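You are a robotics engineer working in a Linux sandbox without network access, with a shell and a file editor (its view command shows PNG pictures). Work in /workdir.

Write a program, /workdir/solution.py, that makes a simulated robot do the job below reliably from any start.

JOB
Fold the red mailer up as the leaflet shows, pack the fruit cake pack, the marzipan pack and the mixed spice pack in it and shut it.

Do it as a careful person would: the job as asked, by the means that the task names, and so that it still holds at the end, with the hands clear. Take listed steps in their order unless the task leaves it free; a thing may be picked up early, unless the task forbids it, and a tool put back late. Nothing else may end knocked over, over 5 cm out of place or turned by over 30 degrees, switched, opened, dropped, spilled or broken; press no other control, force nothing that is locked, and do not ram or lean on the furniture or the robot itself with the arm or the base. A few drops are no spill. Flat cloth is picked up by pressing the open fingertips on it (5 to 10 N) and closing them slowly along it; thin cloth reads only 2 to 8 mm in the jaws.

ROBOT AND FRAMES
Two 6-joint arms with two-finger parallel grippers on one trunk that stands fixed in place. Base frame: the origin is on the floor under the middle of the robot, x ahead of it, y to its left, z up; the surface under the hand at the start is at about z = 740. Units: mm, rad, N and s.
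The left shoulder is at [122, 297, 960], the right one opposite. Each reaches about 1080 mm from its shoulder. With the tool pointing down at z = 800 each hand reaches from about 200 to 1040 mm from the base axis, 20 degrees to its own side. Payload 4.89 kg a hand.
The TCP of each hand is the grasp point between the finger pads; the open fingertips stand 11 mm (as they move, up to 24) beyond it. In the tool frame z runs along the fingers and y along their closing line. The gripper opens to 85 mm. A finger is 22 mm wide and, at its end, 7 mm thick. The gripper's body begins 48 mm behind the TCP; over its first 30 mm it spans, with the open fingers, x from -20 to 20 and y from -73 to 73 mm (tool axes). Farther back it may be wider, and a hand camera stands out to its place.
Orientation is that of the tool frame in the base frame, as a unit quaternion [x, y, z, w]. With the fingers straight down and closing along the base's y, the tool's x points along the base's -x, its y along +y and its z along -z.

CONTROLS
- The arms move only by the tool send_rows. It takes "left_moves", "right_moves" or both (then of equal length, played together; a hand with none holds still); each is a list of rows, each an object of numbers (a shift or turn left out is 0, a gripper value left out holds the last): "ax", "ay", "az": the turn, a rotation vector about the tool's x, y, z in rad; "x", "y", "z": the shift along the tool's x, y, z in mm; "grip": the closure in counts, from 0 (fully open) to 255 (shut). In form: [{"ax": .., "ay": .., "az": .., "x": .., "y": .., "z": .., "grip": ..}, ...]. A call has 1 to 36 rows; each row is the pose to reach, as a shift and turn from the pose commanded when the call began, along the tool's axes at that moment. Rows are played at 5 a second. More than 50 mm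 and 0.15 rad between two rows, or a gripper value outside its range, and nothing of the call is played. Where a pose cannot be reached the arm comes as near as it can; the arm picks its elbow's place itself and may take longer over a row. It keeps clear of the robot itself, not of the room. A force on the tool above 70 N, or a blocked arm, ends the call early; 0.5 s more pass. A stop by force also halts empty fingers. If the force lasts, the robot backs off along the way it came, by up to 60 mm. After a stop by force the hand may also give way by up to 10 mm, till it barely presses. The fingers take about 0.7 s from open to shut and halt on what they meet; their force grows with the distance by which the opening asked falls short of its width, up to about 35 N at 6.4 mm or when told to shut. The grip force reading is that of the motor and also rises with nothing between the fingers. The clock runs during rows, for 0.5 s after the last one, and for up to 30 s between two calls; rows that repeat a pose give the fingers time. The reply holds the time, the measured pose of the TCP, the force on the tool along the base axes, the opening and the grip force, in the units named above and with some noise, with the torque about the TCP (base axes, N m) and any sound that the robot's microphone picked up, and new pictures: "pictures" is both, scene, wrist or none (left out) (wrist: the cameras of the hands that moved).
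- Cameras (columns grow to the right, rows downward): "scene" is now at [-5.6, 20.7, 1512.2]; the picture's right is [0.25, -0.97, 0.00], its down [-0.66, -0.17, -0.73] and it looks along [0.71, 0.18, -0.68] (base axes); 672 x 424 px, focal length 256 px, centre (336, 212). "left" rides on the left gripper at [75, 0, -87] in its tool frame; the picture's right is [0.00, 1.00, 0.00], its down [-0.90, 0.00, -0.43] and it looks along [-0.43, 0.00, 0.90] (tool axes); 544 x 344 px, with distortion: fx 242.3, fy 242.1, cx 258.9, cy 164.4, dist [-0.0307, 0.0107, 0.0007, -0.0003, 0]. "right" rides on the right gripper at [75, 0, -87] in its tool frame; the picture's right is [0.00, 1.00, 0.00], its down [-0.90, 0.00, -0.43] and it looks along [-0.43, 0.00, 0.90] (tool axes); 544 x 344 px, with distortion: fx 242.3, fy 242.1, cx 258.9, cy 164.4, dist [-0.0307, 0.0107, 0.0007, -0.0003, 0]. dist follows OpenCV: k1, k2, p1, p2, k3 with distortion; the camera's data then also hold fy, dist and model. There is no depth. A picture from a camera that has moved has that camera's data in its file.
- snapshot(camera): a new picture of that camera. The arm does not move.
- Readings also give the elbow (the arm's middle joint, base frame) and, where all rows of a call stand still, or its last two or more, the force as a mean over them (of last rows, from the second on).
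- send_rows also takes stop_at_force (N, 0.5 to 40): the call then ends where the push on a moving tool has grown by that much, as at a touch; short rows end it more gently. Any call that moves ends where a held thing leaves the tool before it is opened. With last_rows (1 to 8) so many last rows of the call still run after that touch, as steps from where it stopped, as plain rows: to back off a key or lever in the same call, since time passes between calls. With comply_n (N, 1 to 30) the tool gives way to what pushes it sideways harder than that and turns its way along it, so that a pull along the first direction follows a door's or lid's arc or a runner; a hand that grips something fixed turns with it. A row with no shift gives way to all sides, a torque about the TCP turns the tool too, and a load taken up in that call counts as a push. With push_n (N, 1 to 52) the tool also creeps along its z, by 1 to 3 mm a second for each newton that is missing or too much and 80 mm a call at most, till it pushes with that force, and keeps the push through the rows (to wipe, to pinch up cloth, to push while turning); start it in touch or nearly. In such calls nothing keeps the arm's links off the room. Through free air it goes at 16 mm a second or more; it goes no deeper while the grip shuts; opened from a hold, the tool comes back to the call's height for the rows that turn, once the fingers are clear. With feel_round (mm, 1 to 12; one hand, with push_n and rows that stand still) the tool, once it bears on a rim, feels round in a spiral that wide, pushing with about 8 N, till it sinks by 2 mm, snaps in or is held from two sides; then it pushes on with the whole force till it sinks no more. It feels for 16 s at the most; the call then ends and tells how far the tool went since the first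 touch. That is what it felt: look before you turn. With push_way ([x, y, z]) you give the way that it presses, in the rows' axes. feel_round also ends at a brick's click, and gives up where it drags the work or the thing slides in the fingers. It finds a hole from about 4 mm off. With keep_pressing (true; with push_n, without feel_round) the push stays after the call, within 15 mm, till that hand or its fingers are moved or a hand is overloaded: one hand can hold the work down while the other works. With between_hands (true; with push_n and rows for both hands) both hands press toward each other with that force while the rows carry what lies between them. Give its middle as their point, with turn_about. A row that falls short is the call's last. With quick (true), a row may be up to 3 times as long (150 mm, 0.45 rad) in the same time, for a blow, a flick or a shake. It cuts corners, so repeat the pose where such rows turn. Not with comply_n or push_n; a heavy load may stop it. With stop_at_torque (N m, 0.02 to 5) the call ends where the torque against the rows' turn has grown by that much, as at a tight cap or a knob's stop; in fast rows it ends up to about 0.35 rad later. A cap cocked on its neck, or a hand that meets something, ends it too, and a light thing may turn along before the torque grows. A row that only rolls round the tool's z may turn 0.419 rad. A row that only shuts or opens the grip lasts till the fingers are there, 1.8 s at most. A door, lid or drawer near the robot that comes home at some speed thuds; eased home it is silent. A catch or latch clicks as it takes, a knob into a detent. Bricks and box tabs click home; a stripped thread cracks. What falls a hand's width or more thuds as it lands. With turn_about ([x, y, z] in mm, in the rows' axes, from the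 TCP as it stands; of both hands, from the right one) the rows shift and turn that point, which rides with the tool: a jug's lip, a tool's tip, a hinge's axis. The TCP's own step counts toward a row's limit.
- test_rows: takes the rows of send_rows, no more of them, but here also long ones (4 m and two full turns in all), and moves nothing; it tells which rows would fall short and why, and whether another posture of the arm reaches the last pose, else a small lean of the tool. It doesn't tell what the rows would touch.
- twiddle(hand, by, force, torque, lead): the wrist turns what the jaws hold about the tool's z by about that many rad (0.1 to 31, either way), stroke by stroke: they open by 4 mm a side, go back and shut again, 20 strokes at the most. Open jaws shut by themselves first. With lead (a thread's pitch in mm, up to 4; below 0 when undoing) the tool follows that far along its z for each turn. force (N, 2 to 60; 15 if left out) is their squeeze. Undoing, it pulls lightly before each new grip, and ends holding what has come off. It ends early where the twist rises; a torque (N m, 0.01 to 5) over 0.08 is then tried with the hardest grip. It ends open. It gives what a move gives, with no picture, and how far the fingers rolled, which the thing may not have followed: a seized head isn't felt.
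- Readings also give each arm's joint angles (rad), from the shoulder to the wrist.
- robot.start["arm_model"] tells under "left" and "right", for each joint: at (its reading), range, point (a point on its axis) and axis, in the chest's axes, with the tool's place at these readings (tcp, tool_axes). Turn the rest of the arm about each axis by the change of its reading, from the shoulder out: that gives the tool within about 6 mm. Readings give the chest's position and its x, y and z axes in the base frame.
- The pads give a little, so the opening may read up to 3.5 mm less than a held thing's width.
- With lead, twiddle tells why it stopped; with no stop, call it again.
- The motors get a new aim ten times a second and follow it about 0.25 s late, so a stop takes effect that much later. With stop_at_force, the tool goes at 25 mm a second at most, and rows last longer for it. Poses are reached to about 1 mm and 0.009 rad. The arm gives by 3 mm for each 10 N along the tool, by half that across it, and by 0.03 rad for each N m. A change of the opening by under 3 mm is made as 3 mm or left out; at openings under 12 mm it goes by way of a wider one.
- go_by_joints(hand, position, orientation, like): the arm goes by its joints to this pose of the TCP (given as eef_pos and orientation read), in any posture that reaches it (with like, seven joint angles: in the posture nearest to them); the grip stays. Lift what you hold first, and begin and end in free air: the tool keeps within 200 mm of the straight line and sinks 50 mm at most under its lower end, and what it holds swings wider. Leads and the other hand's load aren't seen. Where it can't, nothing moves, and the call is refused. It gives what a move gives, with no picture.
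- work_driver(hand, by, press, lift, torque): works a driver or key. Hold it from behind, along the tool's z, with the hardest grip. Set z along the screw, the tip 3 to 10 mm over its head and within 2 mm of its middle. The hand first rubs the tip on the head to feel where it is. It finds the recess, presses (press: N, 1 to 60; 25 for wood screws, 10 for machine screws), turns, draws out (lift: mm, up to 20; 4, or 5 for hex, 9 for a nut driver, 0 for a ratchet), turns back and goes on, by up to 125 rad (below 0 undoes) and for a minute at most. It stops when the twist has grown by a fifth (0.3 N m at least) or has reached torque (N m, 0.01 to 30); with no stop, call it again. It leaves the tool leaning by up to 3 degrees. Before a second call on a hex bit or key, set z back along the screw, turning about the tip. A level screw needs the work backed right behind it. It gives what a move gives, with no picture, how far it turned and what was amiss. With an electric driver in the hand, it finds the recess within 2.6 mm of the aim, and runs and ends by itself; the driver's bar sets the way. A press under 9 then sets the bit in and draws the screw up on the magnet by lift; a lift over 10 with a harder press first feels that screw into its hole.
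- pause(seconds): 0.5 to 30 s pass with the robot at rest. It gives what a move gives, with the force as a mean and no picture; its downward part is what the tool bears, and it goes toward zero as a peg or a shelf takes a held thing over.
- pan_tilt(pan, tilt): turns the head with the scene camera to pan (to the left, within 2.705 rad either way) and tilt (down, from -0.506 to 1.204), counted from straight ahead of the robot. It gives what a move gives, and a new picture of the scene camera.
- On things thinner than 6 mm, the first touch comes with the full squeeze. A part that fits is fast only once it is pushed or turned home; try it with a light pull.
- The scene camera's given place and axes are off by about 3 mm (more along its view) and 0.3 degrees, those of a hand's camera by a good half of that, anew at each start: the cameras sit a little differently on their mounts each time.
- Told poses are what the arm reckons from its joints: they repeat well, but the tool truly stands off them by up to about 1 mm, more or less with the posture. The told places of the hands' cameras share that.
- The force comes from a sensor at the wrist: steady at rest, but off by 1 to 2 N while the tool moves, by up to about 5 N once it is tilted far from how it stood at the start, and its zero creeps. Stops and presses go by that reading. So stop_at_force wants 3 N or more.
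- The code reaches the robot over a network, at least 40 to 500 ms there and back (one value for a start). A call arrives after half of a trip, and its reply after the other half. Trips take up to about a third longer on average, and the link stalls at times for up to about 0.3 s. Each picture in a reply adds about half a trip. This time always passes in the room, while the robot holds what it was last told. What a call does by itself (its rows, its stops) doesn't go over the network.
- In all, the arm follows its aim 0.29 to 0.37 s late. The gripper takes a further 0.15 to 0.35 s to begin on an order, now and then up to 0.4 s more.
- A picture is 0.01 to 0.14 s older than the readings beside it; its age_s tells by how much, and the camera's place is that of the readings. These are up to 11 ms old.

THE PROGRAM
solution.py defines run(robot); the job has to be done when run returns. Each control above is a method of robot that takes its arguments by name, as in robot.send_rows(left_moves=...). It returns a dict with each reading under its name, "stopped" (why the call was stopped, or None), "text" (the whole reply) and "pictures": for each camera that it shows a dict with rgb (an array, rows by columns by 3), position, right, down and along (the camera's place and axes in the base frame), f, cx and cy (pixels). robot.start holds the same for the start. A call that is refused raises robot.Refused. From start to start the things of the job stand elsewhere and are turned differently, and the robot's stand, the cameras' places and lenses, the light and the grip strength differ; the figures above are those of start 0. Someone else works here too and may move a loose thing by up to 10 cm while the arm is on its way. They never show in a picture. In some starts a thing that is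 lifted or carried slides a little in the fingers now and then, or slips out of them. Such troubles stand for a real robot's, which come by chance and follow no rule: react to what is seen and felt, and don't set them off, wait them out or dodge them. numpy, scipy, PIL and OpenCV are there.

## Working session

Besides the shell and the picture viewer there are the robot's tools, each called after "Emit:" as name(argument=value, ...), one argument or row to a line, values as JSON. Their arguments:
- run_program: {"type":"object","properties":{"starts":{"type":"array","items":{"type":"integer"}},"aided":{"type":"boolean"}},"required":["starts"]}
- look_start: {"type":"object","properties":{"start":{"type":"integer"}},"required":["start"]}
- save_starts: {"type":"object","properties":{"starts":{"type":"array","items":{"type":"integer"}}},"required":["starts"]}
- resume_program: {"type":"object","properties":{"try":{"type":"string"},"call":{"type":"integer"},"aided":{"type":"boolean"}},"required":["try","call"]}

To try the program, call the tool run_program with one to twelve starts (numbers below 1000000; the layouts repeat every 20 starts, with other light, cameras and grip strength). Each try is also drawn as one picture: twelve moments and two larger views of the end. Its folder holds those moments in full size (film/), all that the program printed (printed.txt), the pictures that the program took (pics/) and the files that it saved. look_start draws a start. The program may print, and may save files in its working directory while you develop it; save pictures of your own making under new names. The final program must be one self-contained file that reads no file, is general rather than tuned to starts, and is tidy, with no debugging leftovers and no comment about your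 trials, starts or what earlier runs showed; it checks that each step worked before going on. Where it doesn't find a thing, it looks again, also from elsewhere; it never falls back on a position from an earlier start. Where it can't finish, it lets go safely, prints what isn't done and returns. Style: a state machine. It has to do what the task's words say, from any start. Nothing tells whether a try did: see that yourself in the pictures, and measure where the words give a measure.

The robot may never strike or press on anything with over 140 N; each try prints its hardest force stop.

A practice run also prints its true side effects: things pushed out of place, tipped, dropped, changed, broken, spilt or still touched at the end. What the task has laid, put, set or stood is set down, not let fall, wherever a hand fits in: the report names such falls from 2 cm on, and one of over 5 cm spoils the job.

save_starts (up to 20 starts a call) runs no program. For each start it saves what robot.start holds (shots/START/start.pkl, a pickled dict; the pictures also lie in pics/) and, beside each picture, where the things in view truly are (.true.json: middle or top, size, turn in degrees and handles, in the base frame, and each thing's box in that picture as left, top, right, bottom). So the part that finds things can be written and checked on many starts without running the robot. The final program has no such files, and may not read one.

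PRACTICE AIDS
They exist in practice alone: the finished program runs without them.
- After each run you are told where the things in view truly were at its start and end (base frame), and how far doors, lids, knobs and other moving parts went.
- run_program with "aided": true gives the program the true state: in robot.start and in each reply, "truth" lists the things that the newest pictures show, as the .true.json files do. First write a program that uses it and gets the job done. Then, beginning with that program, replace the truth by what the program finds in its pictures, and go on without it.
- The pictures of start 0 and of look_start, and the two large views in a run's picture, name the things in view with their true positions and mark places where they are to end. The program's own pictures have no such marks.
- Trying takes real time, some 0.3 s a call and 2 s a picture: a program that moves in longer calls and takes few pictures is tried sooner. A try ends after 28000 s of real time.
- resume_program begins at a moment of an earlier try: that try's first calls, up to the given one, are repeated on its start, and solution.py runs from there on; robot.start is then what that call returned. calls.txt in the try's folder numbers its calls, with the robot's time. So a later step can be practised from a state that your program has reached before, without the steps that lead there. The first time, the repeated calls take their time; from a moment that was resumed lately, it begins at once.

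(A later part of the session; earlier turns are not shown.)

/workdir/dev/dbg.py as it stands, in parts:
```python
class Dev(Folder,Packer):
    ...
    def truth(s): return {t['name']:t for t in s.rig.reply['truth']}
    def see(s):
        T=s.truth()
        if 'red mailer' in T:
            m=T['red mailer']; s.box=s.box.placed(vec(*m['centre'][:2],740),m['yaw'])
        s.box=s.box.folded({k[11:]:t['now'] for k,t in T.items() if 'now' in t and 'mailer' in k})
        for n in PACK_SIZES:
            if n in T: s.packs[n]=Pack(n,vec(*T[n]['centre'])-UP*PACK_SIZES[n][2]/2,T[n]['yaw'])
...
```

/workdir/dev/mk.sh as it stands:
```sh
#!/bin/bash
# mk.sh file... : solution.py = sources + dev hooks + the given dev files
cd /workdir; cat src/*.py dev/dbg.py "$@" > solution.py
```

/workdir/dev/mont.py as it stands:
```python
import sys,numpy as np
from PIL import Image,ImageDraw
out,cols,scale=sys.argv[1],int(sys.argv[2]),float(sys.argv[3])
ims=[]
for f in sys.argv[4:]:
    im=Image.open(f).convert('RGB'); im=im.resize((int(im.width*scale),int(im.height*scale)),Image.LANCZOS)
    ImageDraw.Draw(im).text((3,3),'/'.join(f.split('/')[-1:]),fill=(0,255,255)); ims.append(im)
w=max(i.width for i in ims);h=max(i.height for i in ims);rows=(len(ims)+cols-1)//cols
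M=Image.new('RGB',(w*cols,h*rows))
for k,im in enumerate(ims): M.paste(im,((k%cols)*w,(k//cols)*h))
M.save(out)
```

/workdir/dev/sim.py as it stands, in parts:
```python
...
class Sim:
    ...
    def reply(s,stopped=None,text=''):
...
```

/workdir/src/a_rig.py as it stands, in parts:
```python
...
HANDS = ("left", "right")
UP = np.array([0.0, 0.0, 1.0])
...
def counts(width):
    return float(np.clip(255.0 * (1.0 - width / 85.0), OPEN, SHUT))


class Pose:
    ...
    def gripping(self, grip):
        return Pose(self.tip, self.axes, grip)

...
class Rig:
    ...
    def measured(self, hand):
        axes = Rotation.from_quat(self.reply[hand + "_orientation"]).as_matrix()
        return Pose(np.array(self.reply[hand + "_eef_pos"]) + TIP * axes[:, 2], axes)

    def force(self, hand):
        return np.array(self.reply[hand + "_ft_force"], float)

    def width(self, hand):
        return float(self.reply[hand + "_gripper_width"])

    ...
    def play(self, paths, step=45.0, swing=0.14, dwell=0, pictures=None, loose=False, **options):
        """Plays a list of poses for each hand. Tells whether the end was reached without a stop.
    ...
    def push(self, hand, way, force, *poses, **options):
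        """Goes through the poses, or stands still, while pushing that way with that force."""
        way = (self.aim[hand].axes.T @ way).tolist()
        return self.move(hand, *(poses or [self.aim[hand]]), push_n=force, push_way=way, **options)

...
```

View /workdir/runs/041_start9/film/10_393s.png

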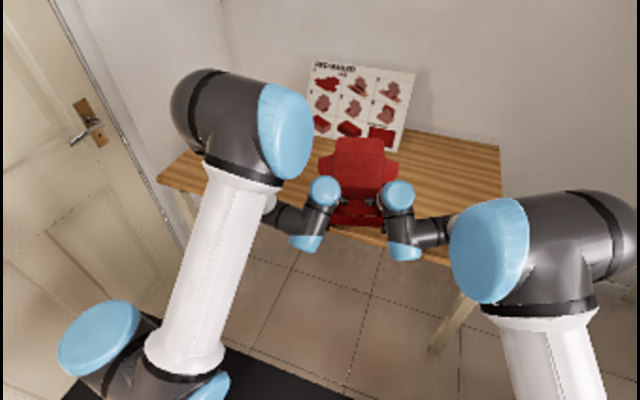

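```bash
cd /workdir; cat dev/sim.py | head -130; ls runs/041_start9/pics runs/042_start9/pics
```

```text
"""Rough offline model of the cell, for designing motions."""
import numpy as np, mujoco, cv2, pickle, copy
from scipy.spatial.transform import Rotation as Rot
from scipy.spatial import ConvexHull
unit=lambda v: np.asarray(v,float)/np.linalg.norm(v)
exec(open('/workdir/dev/kin.py').read())
sym=lambda P:P+[(-u,v) for u,v in P[::-1]]
PAN={'base':(None,None,None,0,sym([(93.4,-58.9),(93.4,58.9)])),
 'front wall':('base',(0,-58.9),(-1,0),180,sym([(90,-116.2),(90,-58.9)])),
 'back wall':('base',(0,58.9),(1,0),180,sym([(90,58.9),(90,117)])),
 'lid':('back wall',(0,117),(1,0),164,sym([(82,117),(82,231.6)])),
 'tuck flap':('lid',(0,231.6),(1,0),152,sym([(76,231.6),(76,268),(71,279),(60,283.5)]))}
for n,s in(('right',1),('left',-1)):
    m=lambda P:[(s*u,v) for u,v in P]
    PAN[n+' front ear']=('front wall',(s*90,0),(0,-s),52,m([(90,-62),(141,-62),(143.5,-64.5),(143.5,-98.5),(119,-112),(90,-114.2)]))
    PAN[n+' back ear']=('back wall',(s*90,0),(0,-s),52,m([(90,62),(141,62),(143.5,64.5),(143.5,99),(119,112.5),(90,115)]))
    PAN[n+' outer wall']=('base',(s*93.4,0),(0,-s),119,m([(93.4,-60),(151.5,-60),(151.5,60),(93.4,60)]))
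    PAN[n+' wall top']=(n+' outer wall',(s*151.5,0),(0,-s),112,m([(151.5,-56),(158.2,-56),(158.2,56),(151.5,56)]))
    PAN[n+' inner wall']=(n+' wall top',(s*158.2,0),(0,-s),112,m([(158.2,-55.7),(212.7,-53),(212.7,53),(158.2,55.7)]))
    PAN[n+' lid wing']=('lid',(s*82,0),(0,-s),105,m([(82,120),(94,124),(108,136),(120,152),(129.5,168),(129.5,208),(82,225)]))
PACKS={'fruit cake pack':((96,44,30),.08,(230,220,190)),'marzipan pack':((72,34,18),.04,(220,190,40)),'mixed spice pack':((56,36,20),.02,(30,130,60))}
def f(v,k=1e-3): return ' '.join(f'{x*k:.6g}' for x in np.ravel(v))
def prism(P,ax,a,b):
    return np.array([np.insert(np.array(p,float),ax,t) for p in P for t in(a,b)])
def circ(r,n=12,c=(0,0)): return [(c[0]+r*np.cos(t),c[1]+r*np.sin(t)) for t in np.arange(n)*2*np.pi/n]
def bar(a,b,r): return circ(r,8,a)+circ(r,8,b)
class Sim:
    class Refused(Exception): pass
    def __init__(s,start=12,pos=(690,20),yaw=-90,edge=600,packs=None,rest=None,ratio=1.,table=None):
        s.args=dict(start=start,pos=pos,yaw=yaw,edge=edge,packs=packs,rest=rest,ratio=ratio,table=table)
        st=pickle.load(open(f'/workdir/shots/{start}/start.pkl','rb')); s.st=st; s.ratio=ratio
        s.arm={h:Arm(st['arm_model'][h],np.array(st['chest position'])) for h in('left','right')}
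        s.q={h:s.arm[h].q0.copy() for h in s.arm}; s.verts={}; s.col={}; meshes=[]
        def geom(name,V,col,cls,mass=None):
            s.verts[name]=np.array(V,float); s.col[name]=col; meshes.append(f'<mesh name="{name}" vertex="{f(V)}"/>')
            return f'<geom name="{name}" type="mesh" mesh="{name}" class="{cls}"'+(f' mass="{mass}"' if mass else '')+'/>'
        def panel(n):
            par,pv,ax,L,P=PAN[n]; V=prism(P,2,-1.5,1.5); area=ConvexHull(P).volume
            x=f'<body name="{n}">' if par else f'<body name="{n}" pos="{f([*pos,741.5])}" euler="0 0 {np.radians(yaw)}"><freejoint name="base"/>'
            if par: x+=f'<joint name="{n}" pos="{f([*pv,0])}" axis="{ax[0]} {ax[1]} 0" damping="{L*2e-5}" armature="3e-5"/>'
            x+=geom(n,V,(190,40,40) if par else (150,30,30),'card',area*5e-7)
            return x+''.join(panel(k) for k in PAN if PAN[k][0]==n)+'</body>'
        body=panel('base'); eq=act=exc=''
        for n in('left','right'):
            exc+=f'<exclude body1="{n} outer wall" body2="{n} inner wall"/>'
        for h in('left','right'):
            p=st[h+'_eef_pos']; c=(90,110,200) if h=='left' else (90,170,110); cl='g'+h[0]
            body+=f'<body name="{h}_m" mocap="true" pos="{f(p)}" quat="0 0 1 0"><site name="{h}_m"/></body>'
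            body+=f'<body name="{h}" pos="{f(p)}" quat="0 0 1 0" gravcomp="1"><joint name="{h}" type="free"/><site name="{h}"/><inertial pos="0 0 0" mass="1.5" diaginertia=".01 .01 .01"/>'
            body+=geom(h+'_palm',prism([(-28,-49),(28,-49),(42,-80),(38,-98),(-38,-98),(-42,-80)],0,-19,19),c,cl)
            body+=geom(h+'_can',prism(circ(38),2,-95,-215),c,cl)+geom(h+'_plug',prism([(-33,-22),(-54,-22),(-54,22),(-33,22)],2,-80,-125),c,cl)
            body+=geom(h+'_cam',prism([(63,-93),(83,-82),(100,-104),(78,-116)],1,-22,22),c,cl)+geom(h+'_stalk',prism(bar((36,-120),(70,-103),5),1,-10,10),c,cl)
            for k in(1,-1):
                n=f'{h}{k}'; m=lambda P:[(k*y,z) for y,z in P]; I='<inertial pos="0 0 0" mass=".02" diaginertia="1e-5 1e-5 1e-5"/>'
                body+=f'<body name="{n}a" gravcomp="1">{I}<joint name="{n}a" pos="{f([0,k*13.2,-78])}" axis="{k} 0 0" armature=".002" damping=".3"/>'
                body+=geom(n+'_link',prism(m(bar((13.2,-78),(38,-48.5),6)),0,-19,19),c,cl)+geom(n+'_link2',prism(m(bar((38,-48.5),(50.2,-34),5.5)),0,-14.5,14.5),c,cl)
                body+=f'<body name="{n}f" gravcomp="1">{I}<joint name="{n}f" pos="{f([0,k*50.2,-34])}" axis="{k} 0 0" armature=".002"/>'
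                body+=geom(n+'_pad',prism(m([(42.5,-27),(49.4,-27),(49.4,10.5),(42.5,10.5)]),0,-11,11),(200,200,200),cl)
                body+=geom(n+'_back',prism(m([(49,-28),(55.5,-28),(54,4),(49,4)]),0,-8,8),c,cl)
                body+=geom(n+'_heel',prism(m([(46,-28),(56,-26),(70,-34),(74,-41),(68,-46),(48,-38)]),0,-13,13),c,cl)+'</body></body>'
                body+=f'<body name="{n}b" gravcomp="1">{I}<joint name="{n}b" pos="{f([0,k*30.6,-84])}" axis="{k} 0 0" armature=".002"/>'
                body+=geom(n+'_coupler',prism(m(bar((62.1,-88),(67.8,-40.3),6)),0,-8,8),c,cl)+geom(n+'_driver',prism(m(bar((30.6,-84),(62,-82),8)),0,-12,12),c,cl)+'</body>'
                eq+=f'<joint joint1="{n}f" joint2="{n}a" polycoef="0 -1 0 0 0" solref=".004 1" solimp=".99 .999 .001"/><joint joint1="{n}b" joint2="{n}a" solref=".004 1" solimp=".99 .999 .001"/>'
            body+='</body>'; eq+=f'<joint joint1="{h}1a" joint2="{h}-1a" solref=".004 1" solimp=".99 .999 .001"/>'
            for g,k,d in(('1 0 0 0 0 0',4000,130),('0 1 0 0 0 0',4000,130),('0 0 1 0 0 0',2400,100),('0 0 0 1 0 0',33,1),('0 0 0 0 1 0',33,1),('0 0 0 0 0 1',33,1)):
                act+=f'<position site="{h}" refsite="{h}_m" gear="{g}" kp="{k}" kv="{d}"/>'
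            act+=f'<position name="{h}" joint="{h}1a" kp="60" forcerange="-3.8 3.8"/>'
        for n,(x,y,a) in (packs or {}).items():
            sz,ms,c=PACKS[n]; V=prism([(i*sz[0]/2,j*sz[1]/2) for i,j in((1,1),(1,-1),(-1,-1),(-1,1))],2,-sz[2]/2,sz[2]/2)
            body+=f'<body name="{n}" pos="{f([x,y,740+sz[2]/2])}" euler="0 0 {np.radians(a)}"><freejoint/>{geom(n,V,c,"pack",ms)}</body>'
        s.packs=list(packs or {})
        tc,ta=table or ((edge+350,310),0); s.table=(tc,ta)
        xml=f'''<mujoco><compiler angle="radian"/><option timestep=".002" integrator="implicitfast" cone="elliptic" impratio="30"/>
<default><geom solref=".006 1" solimp=".95 .99 .001" friction=".7"/><default class="card"><geom priority="2" solref=".008 1" friction=".45" contype="1" conaffinity="15"/></default>
<default class="pack"><geom contype="1" conaffinity="15"/></default>
<default class="gl"><geom contype="2" conaffinity="13"/></default><default class="gr"><geom contype="4" conaffinity="11"/></default></default>
<asset>{''.join(meshes)}</asset><worldbody><geom name="table" type="box" pos="{f([*tc,725])}" euler="0 0 {np.radians(ta)}" size=".35 .61 .015" contype="8" conaffinity="7"/>{body}</worldbody>
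<contact>{exc}</contact><equality>{eq}</equality><actuator>{act}</actuator></mujoco>'''
        s.m=mujoco.MjModel.from_xml_string(xml); s.d=mujoco.MjData(s.m)
        s.cr=[n for n in PAN if n!='base']; s.jid=np.array([s.m.joint(n).id for n in s.cr]); s.qa=s.m.jnt_qposadr[s.jid]
        s.My=np.array([PAN[n][3]*.9e-3 for n in s.cr]); s.rest=np.radians([(rest or {}).get(n,0.) for n in s.cr]); s.top=np.abs(s.rest)/.6
        s.d.qpos[s.qa]=s.rest; s.held=np.zeros(len(s.cr)); s.click={}
        s.cmd={h:(np.array(st[h+'_eef_pos']),np.diag([-1.,1,-1])) for h in s.arm}; s.g={h:0. for h in s.arm}; s.gnow=dict(s.g)
        s.hull={}
        for n,V in s.verts.items():
            H=ConvexHull(V); F={}
            for sx,e in zip(H.simplices,H.equations): F.setdefault(tuple(np.round(e,3)),set()).update(sx)
            s.hull[n]=[]
            for e,ids in F.items():
                P=V[list(ids)]; c=P.mean(0); a=unit(P[0]-c); b=np.cross(e[:3],a); s.hull[n].append((P[np.argsort(np.arctan2((P-c)@b,(P-c)@a))],np.array(e[:3])))
        s.frames=[]; s.touch={}; s.minel={h:9 for h in s.arm}; s.warn=set(); s.fmax=0
        mujoco.mj_forward(s.m,s.d); s.creases(); s.start=s.reply()
    def save(s,fn): pickle.dump((s.args,{k:getattr(s,k) for k in('q','rest','top','held','click','cmd','g','gnow')},{k:getattr(s.d,k).copy() for k in('qpos','qvel','ctrl','mocap_pos','mocap_quat')},s.d.time),open(fn,'wb'))
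    @staticmethod
    def load(fn):
        a,x,d,t=pickle.load(open(fn,'rb')); s=Sim(**a); s.__dict__.update(x); s.d.time=t
        for k,v in d.items(): getattr(s.d,k)[:]=v
        s.creases(); mujoco.mj_forward(s.m,s.d); s.start=s.reply(); return s
    def creases(s,dt=.02):
        q=s.d.qpos[s.qa]; s.top=np.maximum(s.top,np.abs(q)); span=np.maximum(np.radians(17),np.radians(10.5)+.38*s.top)/s.ratio
        s.rest=np.clip(s.rest,q-span,q+span); lim=span*.92
        s.rest+=(np.clip(s.rest,q-lim,q+lim)-s.rest)*dt/2.5
        k=s.My/.162*(.29-.07*np.minimum(1,s.top/1.75))/span; r=s.rest.copy()
        for n in('left','right'):
            i=[s.cr.index(n+x) for x in(' outer wall',' wall top',' inner wall')]
            if np.degrees(q[i[1]]+q[i[2]])>177 and abs(np.degrees(q[i].sum())-270)<8 and n not in s.click: s.click[n]=s.d.time
            if n in s.click: r[i]=np.pi/2; k[i]=2
        s.m.jnt_stiffness[s.jid]=k; s.m.qpos_spring[s.qa]=r
    def pose(s,n): b=s.d.body(n); return b.xpos*1e3,b.xmat.reshape(3,3).copy()
    def force(s,h):
        F=np.zeros(3); w=np.zeros(6); root=s.m.body(h).id
        for i,c in enumerate(s.d.contact):
            r=[s.m.body_rootid[s.m.geom_bodyid[g]]==root for g in(c.geom1,c.geom2)]
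            if r[0]!=r[1]:
                mujoco.mj_contactForce(s.m,s.d,i,w); F+=c.frame.reshape(3,3).T@w[:3]*(1 if r[1] else -1)
                k=(s.m.geom(c.geom1).name,s.m.geom(c.geom2).name); k=k if r[0] else k[::-1]
                if w[0]>.2: k=(k[0][0]+'_'+k[0].split('_')[1],k[1]); s.touch[k]=max(s.touch.get(k,0),w[0])
        s.fmax=max(s.fmax,np.linalg.norm(F)); return F
    def tick(s):
        for i,h in enumerate(('left','right')):
            p,R=s.cmd[h]; s.d.mocap_pos[i]=p/1e3; s.d.mocap_quat[i]=np.roll(Rot.from_matrix(R).as_quat(),1)
            s.gnow[h]+=np.clip(s.g[h]-s.gnow[h],-7,7); y=(85*(1-s.gnow[h]/255)-(6 if s.gnow[h]>=255 else 0))/2-5.5
            s.d.ctrl[7*i+6]=np.arcsin(37/57.5)-np.arcsin(y/57.5)
        s.creases(); mujoco.mj_step(s.m,s.d,10)
    def width(s,h): return 2*(57.5*np.sin(np.arcsin(37/57.5)-s.d.joint(h+'1a').qpos[0])+5.5)
    def reply(s,stopped=None,text=''):
        r=dict(time_s=round(s.d.time,1),stopped=stopped,text=text,pictures={},arm_model=s.st['arm_model']); r['chest position']=s.st['chest position']
        for h in s.arm:
            p,R=s.pose(h); r[h+'_eef_pos']=p.round(1).tolist(); r[h+'_orientation']=Rot.from_matrix(R).as_quat().tolist(); r[h+'_ft_force']=s.force(h).round(1).tolist()
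            r[h+'_gripper_width']=round(s.width(h),1); r[h+'_joint angles']=np.insert(s.q[h],2,0).tolist(); r[h+'_finger_force']=0
runs/041_start9/pics:
207_left.json
207_left.png
207_right.json
207_right.png
207_scene.json
207_scene.png

runs/042_start9/pics:
216_left.json
216_left.png
216_right.json
216_right.png
216_scene.json
216_scene.png
```

```bash
cd /workdir; sed -n '130,175p' runs/042_start9/calls.txt | cut -c1-200
```

```text
130 331.6 s send_rows
131 332.8 s send_rows
132 334.2 s send_rows
133 336.9 s send_rows
134 338.4 s send_rows
135 339.7 s send_rows
136 345.8 s send_rows
137 351.9 s send_rows
138 357.9 s send_rows
139 364.0 s send_rows
140 365.3 s send_rows
141 367.9 s send_rows
142 370.0 s send_rows
143 371.3 s send_rows
144 377.4 s send_rows
145 383.4 s send_rows
146 389.6 s send_rows
147 395.7 s send_rows
148 400.0 s send_rows
149 402.5 s send_rows
150 407.6 s send_rows
151 410.8 s send_rows
152 413.9 s send_rows
153 416.0 s send_rows
154 417.8 s send_rows
155 418.9 s send_rows
156 423.1 s send_rows
157 425.6 s send_rows
158 430.9 s send_rows
159 432.6 s send_rows
160 434.9 s send_rows
161 437.4 s send_rows
162 438.6 s send_rows
163 440.5 s send_rows
164 442.0 s send_rows
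165 444.4 s send_rows
166 446.4 s send_rows
167 448.6 s send_rows
168 453.1 s send_rows
169 454.0 s send_rows
```

```bash
cd /workdir; cat > dev/e27.py <<'E'
def run(robot):
    j=Dev(robot); rig=j.rig; j.see(); h='right'
    def show(tag):
        T=j.truth(); b=j.box; p=rig.measured(h); q=b.axes.T@(p.tip-b.centre); F=b.axes.T@rig.force(h)
        print(tag,rig.reply['time_s'],[T.get('red mailer '+n,{}).get('now') for n in('right outer wall','right wall top','right inner wall','front wall','back wall','right front ear','right back ear')],'w',rig.width(h),rig.reply[h+'_finger_force'],'tip',q,'F',F,rig.force('left')[2],'CLICK' if 'click' in rig.reply['text'] else '',rig.reply['stopped'] or '')
        return 'click' in rig.reply['text']
    show('0')
    print([ (k,v) for k,v in j.truth()['red mailer right wall top'].items()])
    for w in (7,7,0,0,14,0,18,0):
        rig.push(h,-UP,50,rig.aim[h].gripping(counts(w)),dwell=4,loose=True)
        if show(f'g{w}'): break
    rig.play({k:[rig.aim[k]] for k in HANDS},pictures='wrist')
E
dev/mk.sh dev/e27.py
```

```text
(no output)
```

Emit:
resume_program(
  try="runs/042_start9",
  call=153,
  aided=true,
)

```text
start 9: the program ran to its end; ended at 419 s after 2 calls; force stops 0; side effects: gift box right side is still touched; gift box right roll is still touched; gift box right inner is still touched; gift box left front ear is still touched; gift box lid is still touched; gift box left dust is still touched; picture: runs/043_start9/film.png
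truly, at the start (base frame, mm): red mailer middle [774.0, 333.0, 741.0], turned 180.0 degrees; fruit cake pack middle [796.0, 608.0, 755.0], turned 11.0 degrees; red mailer inside top [774.0, 329.0, 743.0], turned 180.0 degrees; marzipan pack middle [631.0, 66.0, 749.0], turned 81.0 degrees; mixed spice pack middle [733.0, 4.0, 750.0], turned 159.0 degrees; red mailer right front ear middle [658.0, 420.0, 741.0], turned to -0.0 degrees (shut 90.0, open 0.0); red mailer right inner wall middle [587.0, 333.0, 741.0], turned to -0.0 degrees (shut 90.0, open 0.0); red mailer right wall top middle [619.0, 333.0, 741.0], turned to -0.0 degrees (shut 90.0, open 0.0); red mailer right lid wing middle [669.0, 157.0, 741.0], turned to 0.0 degrees (shut 90.0, open 0.0); red mailer right outer wall middle [651.0, 333.0, 741.0], turned to -0.0 degrees (shut 90.0, open 0.0); red mailer tuck flap middle [772.0, 75.0, 741.0], turned to -0.0 degrees (shut 90.0, open 0.0); red mailer lid middle [773.0, 158.0, 741.0], turned to -0.0 degrees (shut 90.0, open 0.0); red mailer right back ear middle [657.0, 246.0, 741.0], turned to 0.0 degrees (shut 90.0, open 0.0); red mailer front wall middle [774.0, 420.0, 741.0], turned to 0.0 degrees (shut 90.0, open 0.0)
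truly, at the end (base frame, mm): red mailer middle [694.0, 161.0, 741.0], turned -79.0 degrees; red mailer inside top [698.0, 161.0, 743.0], turned -79.0 degrees; red mailer right outer wall middle [712.0, 69.0, 771.0], turned to 89.7 degrees (shut 90.0, open 0.0); red mailer right wall top middle [711.0, 72.0, 799.0], turned to 91.3 degrees (shut 90.0, open 0.0); red mailer left outer wall middle [674.0, 271.0, 764.0], turned to 49.7 degrees (shut 90.0, open 0.0); red mailer left front ear middle [646.0, 242.0, 769.0], turned to 93.3 degrees (shut 90.0, open 0.0); red mailer left back ear middle [711.0, 254.0, 770.0], turned to 93.4 degrees (shut 90.0, open 0.0); red mailer right front ear middle [680.0, 66.0, 769.0], turned to 89.5 degrees (shut 90.0, open 0.0); red mailer left wall top middle [670.0, 291.0, 788.0], turned to 1.1 degrees (shut 90.0, open 0.0); red mailer left inner wall middle [668.0, 302.0, 818.0], turned to 20.6 degrees (shut 90.0, open 0.0); red mailer back wall middle [754.0, 172.0, 771.0], turned to 87.9 degrees (shut 90.0, open 0.0); red mailer front wall middle [637.0, 150.0, 770.0], turned to 91.3 degrees (shut 90.0, open 0.0); red mailer right lid wing middle [812.0, 78.0, 844.0], turned to 0.1 degrees (shut 90.0, open 0.0); red mailer left lid wing middle [773.0, 281.0, 844.0], turned to 0.1 degrees (shut 90.0, open 0.0); red mailer lid middle [792.0, 179.0, 843.0], turned to -38.9 degrees (shut 90.0, open 0.0); red mailer tuck flap middle [845.0, 189.0, 905.0], turned to -0.0 degrees (shut 90.0, open 0.0)
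truly, parts that move: red mailer right front ear turns from 90 (shut) to 0 (open) degrees: -0 at the start, -0 to 90.8 on the way, 89.5 at the end; red mailer right inner wall turns from 90 (shut) to 0 (open) degrees: -0 at the start, -0 to 135.2 on the way, 89.2 at the end; red mailer right wall top turns from 90 (shut) to 0 (open) degrees: -0 at the start, -0 to 91.3 on the way, 91.3 at the end; red mailer right lid wing turns from 90 (shut) to 0 (open) degrees: 0 at the start, 0 to 0.1 on the way, 0.1 at the end; red mailer right outer wall turns from 90 (shut) to 0 (open) degrees: -0 at the start, -0 to 90.6 on the way, 89.7 at the end; red mailer tuck flap turns from 90 (shut) to 0 (open) degrees: -0 at the start, -0 to -0 on the way, -0 at the end; red mailer lid turns from 90 (shut) to 0 (open) degrees: -0 at the start, -40.9 to -0 on the way, -38.9 at the end; red mailer right back ear turns from 90 (shut) to 0 (open) degrees: 0 at the start, 0 to 91.1 on the way, 89.5 at the end
0 416.0 [90.0, 70.2, 109.9, 91.5, 87.8, 89.6, 89.6] w 9.3 7.0 tip [91.9 27.5 14.2] F [ 5.  -7.6 45. ] 16.9  
[('name', 'red mailer right wall top'), ('centre', [711.0, 72.0, 801.0]), ('moves', 'turns'), ('axis', [-0.98, -0.18, 0.0]), ('pivot', [712.0, 69.0, 799.0]), ('now', 70.2), ('shut_open', [90.0, 0.0])]
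g7 417.8 [89.6, 90.8, 89.6, 91.3, 87.9, 89.5, 89.5] w 9.6 7.2 tip [91.7 27.1 11.9] F [ 4.4 -5.1 45.8] 17.6 CLICK
```

```bash
cd /workdir
ls runs/*/pics | head -80; ls pics | head
```

```text
runs/002_start1/pics:
000_left.json
000_left.png
000_right.json
000_right.png
000_scene.json
000_scene.png

runs/003_start3/pics:
000_left.json
000_left.png
000_right.json
000_right.png
000_scene.json
000_scene.png
002_left.json
002_left.png
004_left.json
004_left.png
005_left.json
005_left.png
006_left.json
006_left.png
008_left.json
008_left.png
009_left.json
009_left.png
010_left.json
010_left.png
012_left.json
012_left.png
013_left.json
013_left.png
014_left.json
014_left.png
014_scene.json
014_scene.png
015_left.json
015_left.png
015_scene.json
015_scene.png

runs/004_start12/pics:
000_left.json
000_left.png
000_right.json
000_right.png
000_scene.json
000_scene.png
014_scene.json
014_scene.png

runs/005_start12/pics:
000_left.json
000_left.png
000_right.json
000_right.png
000_scene.json
000_scene.png
023_left.json
023_left.png
023_scene.json
023_scene.png

runs/006_start12/pics:
000_left.json
000_left.png
000_right.json
000_right.png
000_scene.json
000_scene.png
029_left.json
029_left.png
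029_scene.json
029_scene.png

runs/008_start12/pics:
032_left.json
032_left.png
032_scene.json
```

View /workdir/runs/042_start9/pics/216_scene.png

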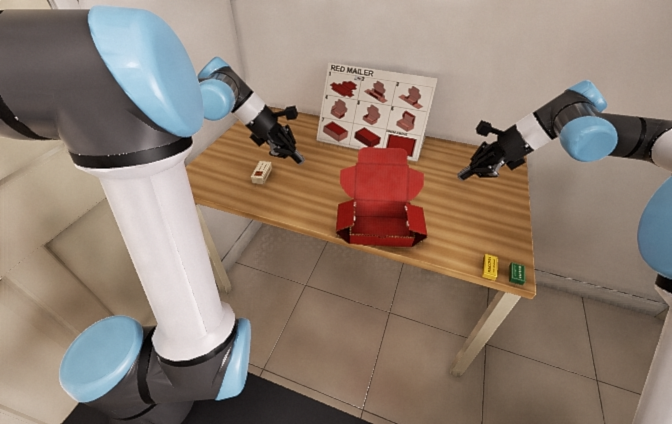

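```bash
cd /workdir; python dev/mont.py v1.png 3 0.8 runs/003_start3/pics/0{02,04,05,06,08,09,10,12,13}_left.png
```

```text
(no output)
```

View /workdir/v1.png

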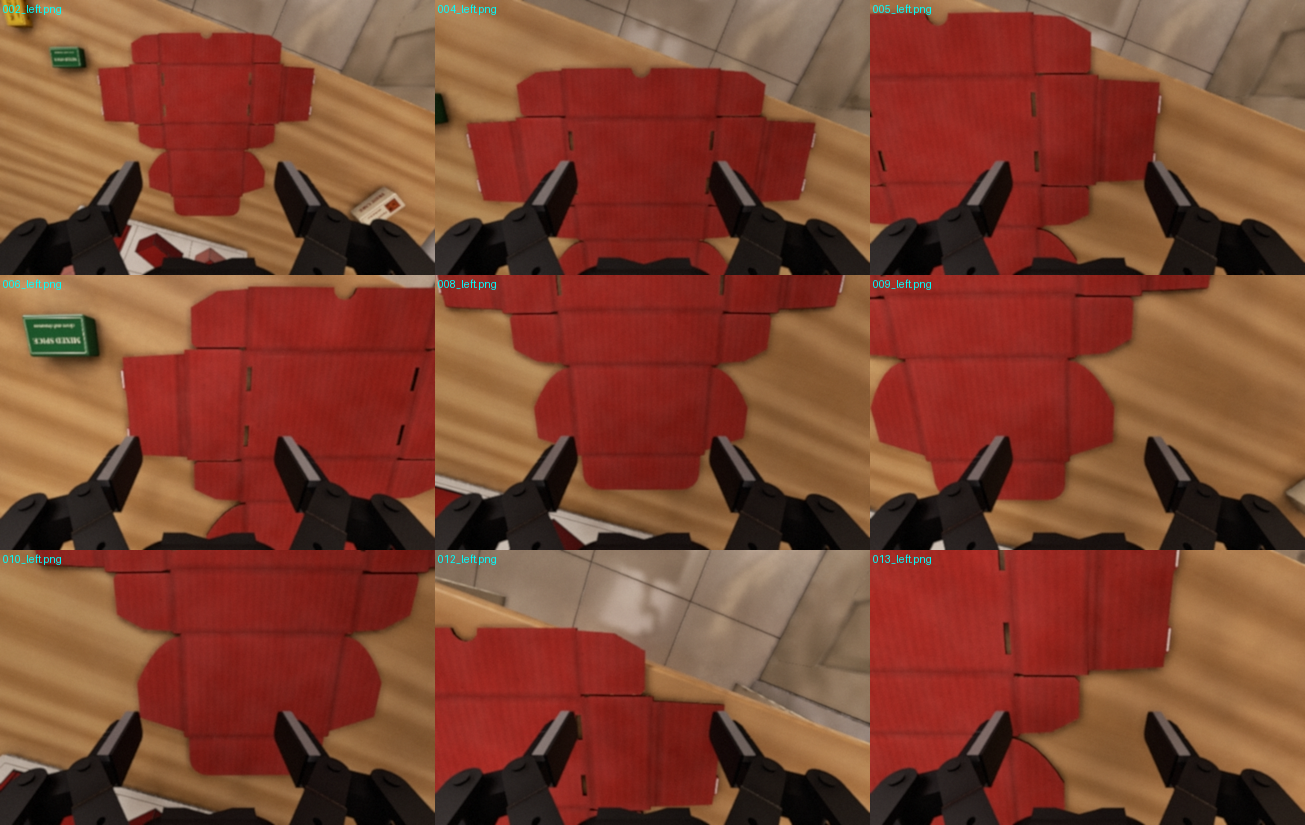

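```bash
cd /workdir; python dev/mont.py v1.png 2 1.5 runs/003_start3/pics/0{14,15}_left.png
```

```text
(no output)
```

View /workdir/v1.png

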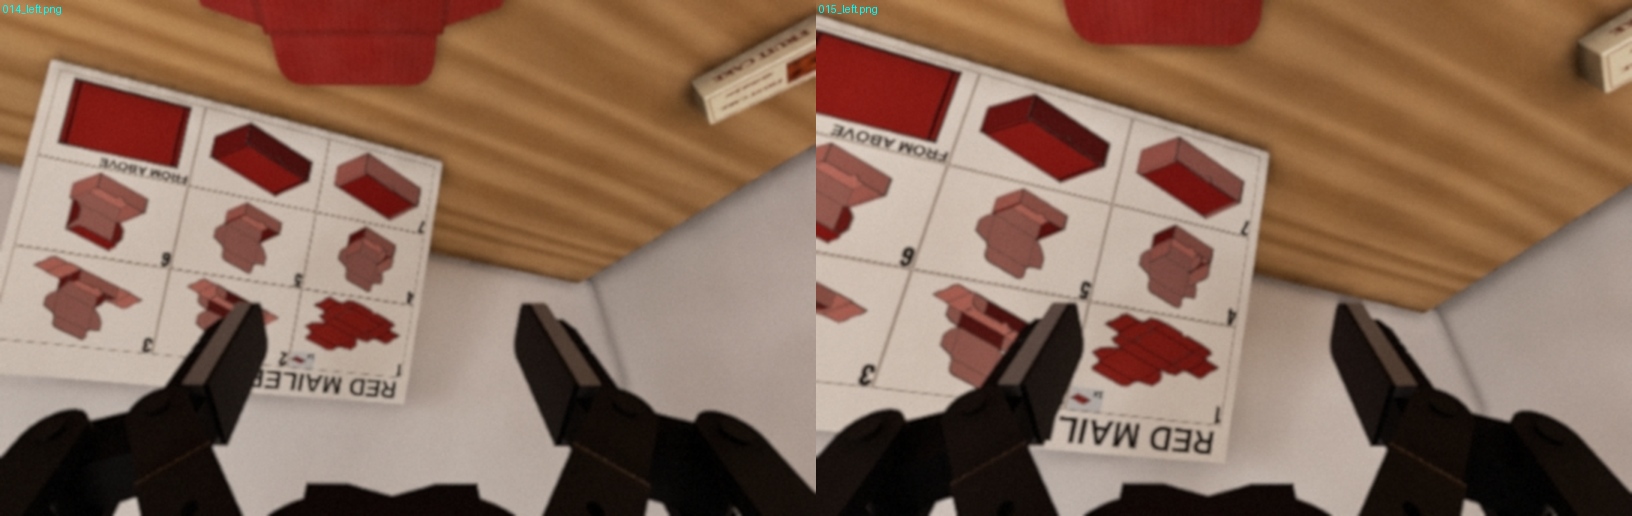

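```bash
cd /workdir; sed -n '130,220p' dev/sim.py; cat dev/loc.py dev/t5.py
```

```text
            r[h+'_gripper_width']=round(s.width(h),1); r[h+'_joint angles']=np.insert(s.q[h],2,0).tolist(); r[h+'_finger_force']=0
        T=[]
        for n in['base']+s.packs:
            p,R=s.pose(n); T.append(dict(name='red mailer' if n=='base' else n,centre=p.round(1).tolist(),yaw=round(np.degrees(np.arctan2(R[1,0],R[0,0])),1),tilt=round(np.degrees(np.arccos(min(1,R[2,2])))),size=(PACKS.get(n) or [0])[0]))
        T+=[dict(name='red mailer '+n,now=round(float(np.degrees(a)),1)) for n,a in zip(s.cr,s.d.qpos[s.qa])]; r['truth']=T
        return r
    def links(s,h):
        p,R,P,X=s.arm[h].fk(s.q[h]); n=X[1]*(1 if (P[1]-P[0])@X[1]>0 else -1)
        return [(P[1],P[2]+n*138,58),(P[2],P[3],45),(P[3]-n*30,P[4],42),(P[4]-unit(P[5]-P[4])*45,P[5],42),(P[5]-R[:,2]*55,p-R[:,2]*200,42)]
    def check(s):
        L={h:s.links(h)+[(s.cmd[h][0]-s.cmd[h][1][:,2]*200,s.cmd[h][0]-s.cmd[h][1][:,2]*110,40)] for h in s.arm}; t=np.linspace(0,1,9)[:,None]
        for i,(a,b,r) in enumerate(L['left']):
            for j,(c,d,q) in enumerate(L['right']):
                if np.linalg.norm((a+t*(b-a))[:,None]-(c+t*(d-c))[None],axis=-1).min()<r+q+15: s.warn.add(f'arms near {i}-{j}')
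        for h in L:
            for i,(a,b,r) in enumerate(L[h][1:]):
                if min(a[2],b[2])-r<750: s.warn.add(f'{h} link {i+1} low')
    def pause(s,seconds):
        for _ in range(int(seconds/.02)): s.tick()
        return s.reply()
    def send_rows(s,left_moves=None,right_moves=None,pictures=None,stop_at_force=None,push_n=None,push_way=(0,0,1),**kw):
        mv={h:r for h,r in(('left',left_moves),('right',right_moves)) if r}; c0=dict(s.cmd); F0={h:s.force(h) for h in mv}; stop=None; text=''; off=np.zeros(3)
        if push_n:
            push_n*=.85; ph=next(iter(mv)); way=c0[ph][1]@unit(push_way); Ff=-s.force(ph)@way
            for k in range(300):
                Ff+=(-s.force(ph)@way-Ff)*.3
                if Ff>.6*push_n: break
                off+=way*np.clip(push_n-Ff,-10,10)*.02*1.5; s.cmd[ph]=(c0[ph][0]+off,c0[ph][1]); s.tick()
        for i in range(len(next(iter(mv.values())))):
            a=dict(s.cmd); b={}; n=10
            for h in mv:
                r=mv[h][i]; p,R=c0[h]; b[h]=(p+off+R@[r.get(k,0) for k in'xyz'],R@Rot.from_rotvec([r.get(k,0) for k in('ax','ay','az')]).as_matrix())
                s.g[h]=r.get('grip',s.g[h]); s.q[h],e=s.arm[h].ik(*b[h],s.q[h]); s.minel[h]=min(s.minel[h],s.q[h][2])
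                if e>1: s.warn.add(f'{h} UNREACHABLE q={s.q[h].round(1)[[2,4,5]]}')
                if stop_at_force: n=max(n,int(np.linalg.norm(b[h][0]-a[h][0])/.5))
            s.check(); w={h:Rot.from_matrix(a[h][1].T@b[h][1]).as_rotvec() for h in mv}
            for k in range(1,n+1):
                for h in mv: s.cmd[h]=(a[h][0]+(b[h][0]-a[h][0])*k/n,a[h][1]@Rot.from_rotvec(w[h]*k/n).as_matrix())
                if push_n:
                    Ff+=(-s.force(ph)@way-Ff)*.3; d=way*np.clip(push_n-Ff,-10,10)*.02*1.5; off+=d
                    a[ph]=(a[ph][0]+d,a[ph][1]); b[ph]=(b[ph][0]+d,b[ph][1])
                s.tick()
                if stop_at_force or k%3==0:
                    F={h:s.force(h) for h in s.arm}
                    if any(np.linalg.norm(F[h])>70 for h in F): stop='force above 70 N'
                    if stop_at_force and any(np.linalg.norm(F[h]-F0[h])>stop_at_force for h in mv): stop='stopped in row: the force on the tool changed by as much as was asked'
                if stop: break
            if stop:
                for h in s.arm: s.cmd[h]=(s.pose(h)[0]+(s.cmd[h][0]-s.pose(h)[0])*.3,s.cmd[h][1])
                break
            if getattr(s,'film',0) and i%s.film==s.film-1: s.shot()
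        for _ in range(25):
            if push_n and not stop: Ff+=(-s.force(ph)@way-Ff)*.3; s.cmd[ph]=(s.cmd[ph][0]+way*np.clip(push_n-Ff,-10,10)*.02*1.5,s.cmd[ph][1])
            s.tick()
        if stop and '70' in stop and getattr(s,'strict',1): s.note('CRASH'); s.sheet('v2.png',[(0,1,-.2),(1,0,-.2),(0,0,-1)],cols=4,last=4,scale=.5); raise SystemExit
        return s.reply(stop,text)
    def polys(s):
        out=[]
        for n,H in s.hull.items():
            b=s.m.geom_bodyid[s.m.geom(n).id]; p=s.d.xpos[b]*1e3; R=s.d.xmat[b].reshape(3,3)
            out+=[(P@R.T+p,R@N,s.col[n]) for P,N in H]
        return out
    def shot(s,tag=''): s.frames.append((s.polys(),s.pose('base'),f'{s.d.time:.1f} {tag}'))
    def render(s,fr,view,W=320,H=250,scale=.8,centre=(0,0,60)):
        polys,(c,Rb),tag=fr; yaw=np.arctan2(Rb[1,0],Rb[0,0]); M=Rot.from_euler('z',yaw).as_matrix()
        z=M@unit(view); x=unit(np.cross(z,[0,0,1])) if abs(z[2])<.99 else M[:,0]; y=np.cross(z,x); C=np.array([x,y,z]); o=np.r_[c[:2],740]+M@np.array(centre,float)
        im=np.full((H,W,3),245,'u1'); zb=np.full((H,W),1e9); Y,X=np.mgrid[:H,:W]
        tc,ta=s.table; T=Rot.from_euler('z',ta,degrees=True).apply([[-350,-610,0],[350,-610,0],[350,610,0],[-350,610,0]])+[*tc,740]
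        px=lambda Q:Q[:,:2]*scale+[W/2,H/2]
        cv2.fillPoly(im,[px((T-o)@C.T).astype('i4')],(225,205,170))
        for P,N,col in polys:
            n=C@N
            if n[2]>-.01: continue
            Q=(P-o)@C.T; q=px(Q); x0,y0=np.maximum(q.min(0).astype(int)-1,0); x1,y1=np.minimum(q.max(0).astype(int)+2,[W,H])
            if x1<=x0 or y1<=y0: continue
            mk=np.zeros((y1-y0,x1-x0),'u1'); pp=[((q-[x0,y0])*16).astype('i4')]; cv2.fillPoly(mk,pp,1,8,4); cv2.polylines(mk,pp,True,2,1,8,4)
            D=np.clip((n@Q[0]-n[0]*(X[y0:y1,x0:x1]-W/2)/scale-n[1]*(Y[y0:y1,x0:x1]-H/2)/scale)/n[2],Q[:,2].min(),Q[:,2].max())
            ok=(mk>0)&(D<zb[y0:y1,x0:x1]); zb[y0:y1,x0:x1][ok]=D[ok]; sh=.75+.35*abs(N@unit([.3,.5,1]))
            im[y0:y1,x0:x1][ok]=np.clip(np.array(col)*sh,0,255); im[y0:y1,x0:x1][ok&(mk==2)]=np.array(col)*.4
        cv2.putText(im,tag,(3,12),0,.4,(0,0,0)); cv2.rectangle(im,(0,0),(W-1,H-1),(0,0,0)); return im
    def sheet(s,fn,views,cols=5,last=15,**kw):
        fr=s.frames[-4:] if last==4 else s.frames if len(s.frames)<=last else [s.frames[int(i)] for i in np.linspace(0,len(s.frames)-1,last)]
        ims=[np.vstack([s.render(x,v,**kw) for v in views]) for x in fr]; ims+=[ims[0]*0]*(-len(ims)%cols)
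        cv2.imwrite(fn,np.vstack([np.hstack(ims[i:i+cols]) for i in range(0,len(ims),cols)])[...,::-1])
    def note(s,tag,shot=True):
        r=s.reply(); m=r['truth'][0]
        an={n.replace('left ','L').replace('right ','R').replace(' wall','').replace('wall ','').replace(' ',''):round(float(np.degrees(a))) for n,a in zip(s.cr,s.d.qpos[s.qa]) if abs(a)>.03}
        print(f"[{tag}] t={r['time_s']}",m['centre'],m['yaw'],f"tilt{m['tilt']}",' '.join(f'{k}={v}' for k,v in an.items()),'|',' '.join(f'{a}>{b.replace("left ","L").replace("right ","R").replace(" ","")}:{v:.0f}' for (a,b),v in s.touch.items()),f'| Fmax {s.fmax:.0f} elbow {min(s.minel.values()):.2f}',sorted(s.warn)[:3] or '',s.click or '')
        s.touch={}; s.warn=set(); s.minel={h:9 for h in s.arm}; s.fmax=0
        if shot: s.shot(tag)
import sys,time,glob; sys.path.insert(0,'/workdir/dev')
from sim import Sim
for _f in sorted(glob.glob('/workdir/src/*.py'))+['/workdir/dev/dbg.py']: exec(compile(open(_f).read(),_f,'exec'))
exec(open('dev/loc.py').read())
rest={'front wall':76,'back wall':76,'lid':-27}
for h in HANDS: rest|={h+' front ear':93,h+' back ear':93,h+' outer wall':50,h+' inner wall':21}
s=Sim(9,(692,160),-79,rest=rest); j=Dev(s); j.stand_back('left','right'); j.see(); j.note('a'); s.frames=[]
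j.square_walls('left'); j.see(); 
j.roll_side('right'); j.note('x')
s.sheet('v1.png',[(0,1,-.3),(1,0,-.2)],cols=5,last=10,scale=.65,W=320,H=220,centre=(0,0,100))
```

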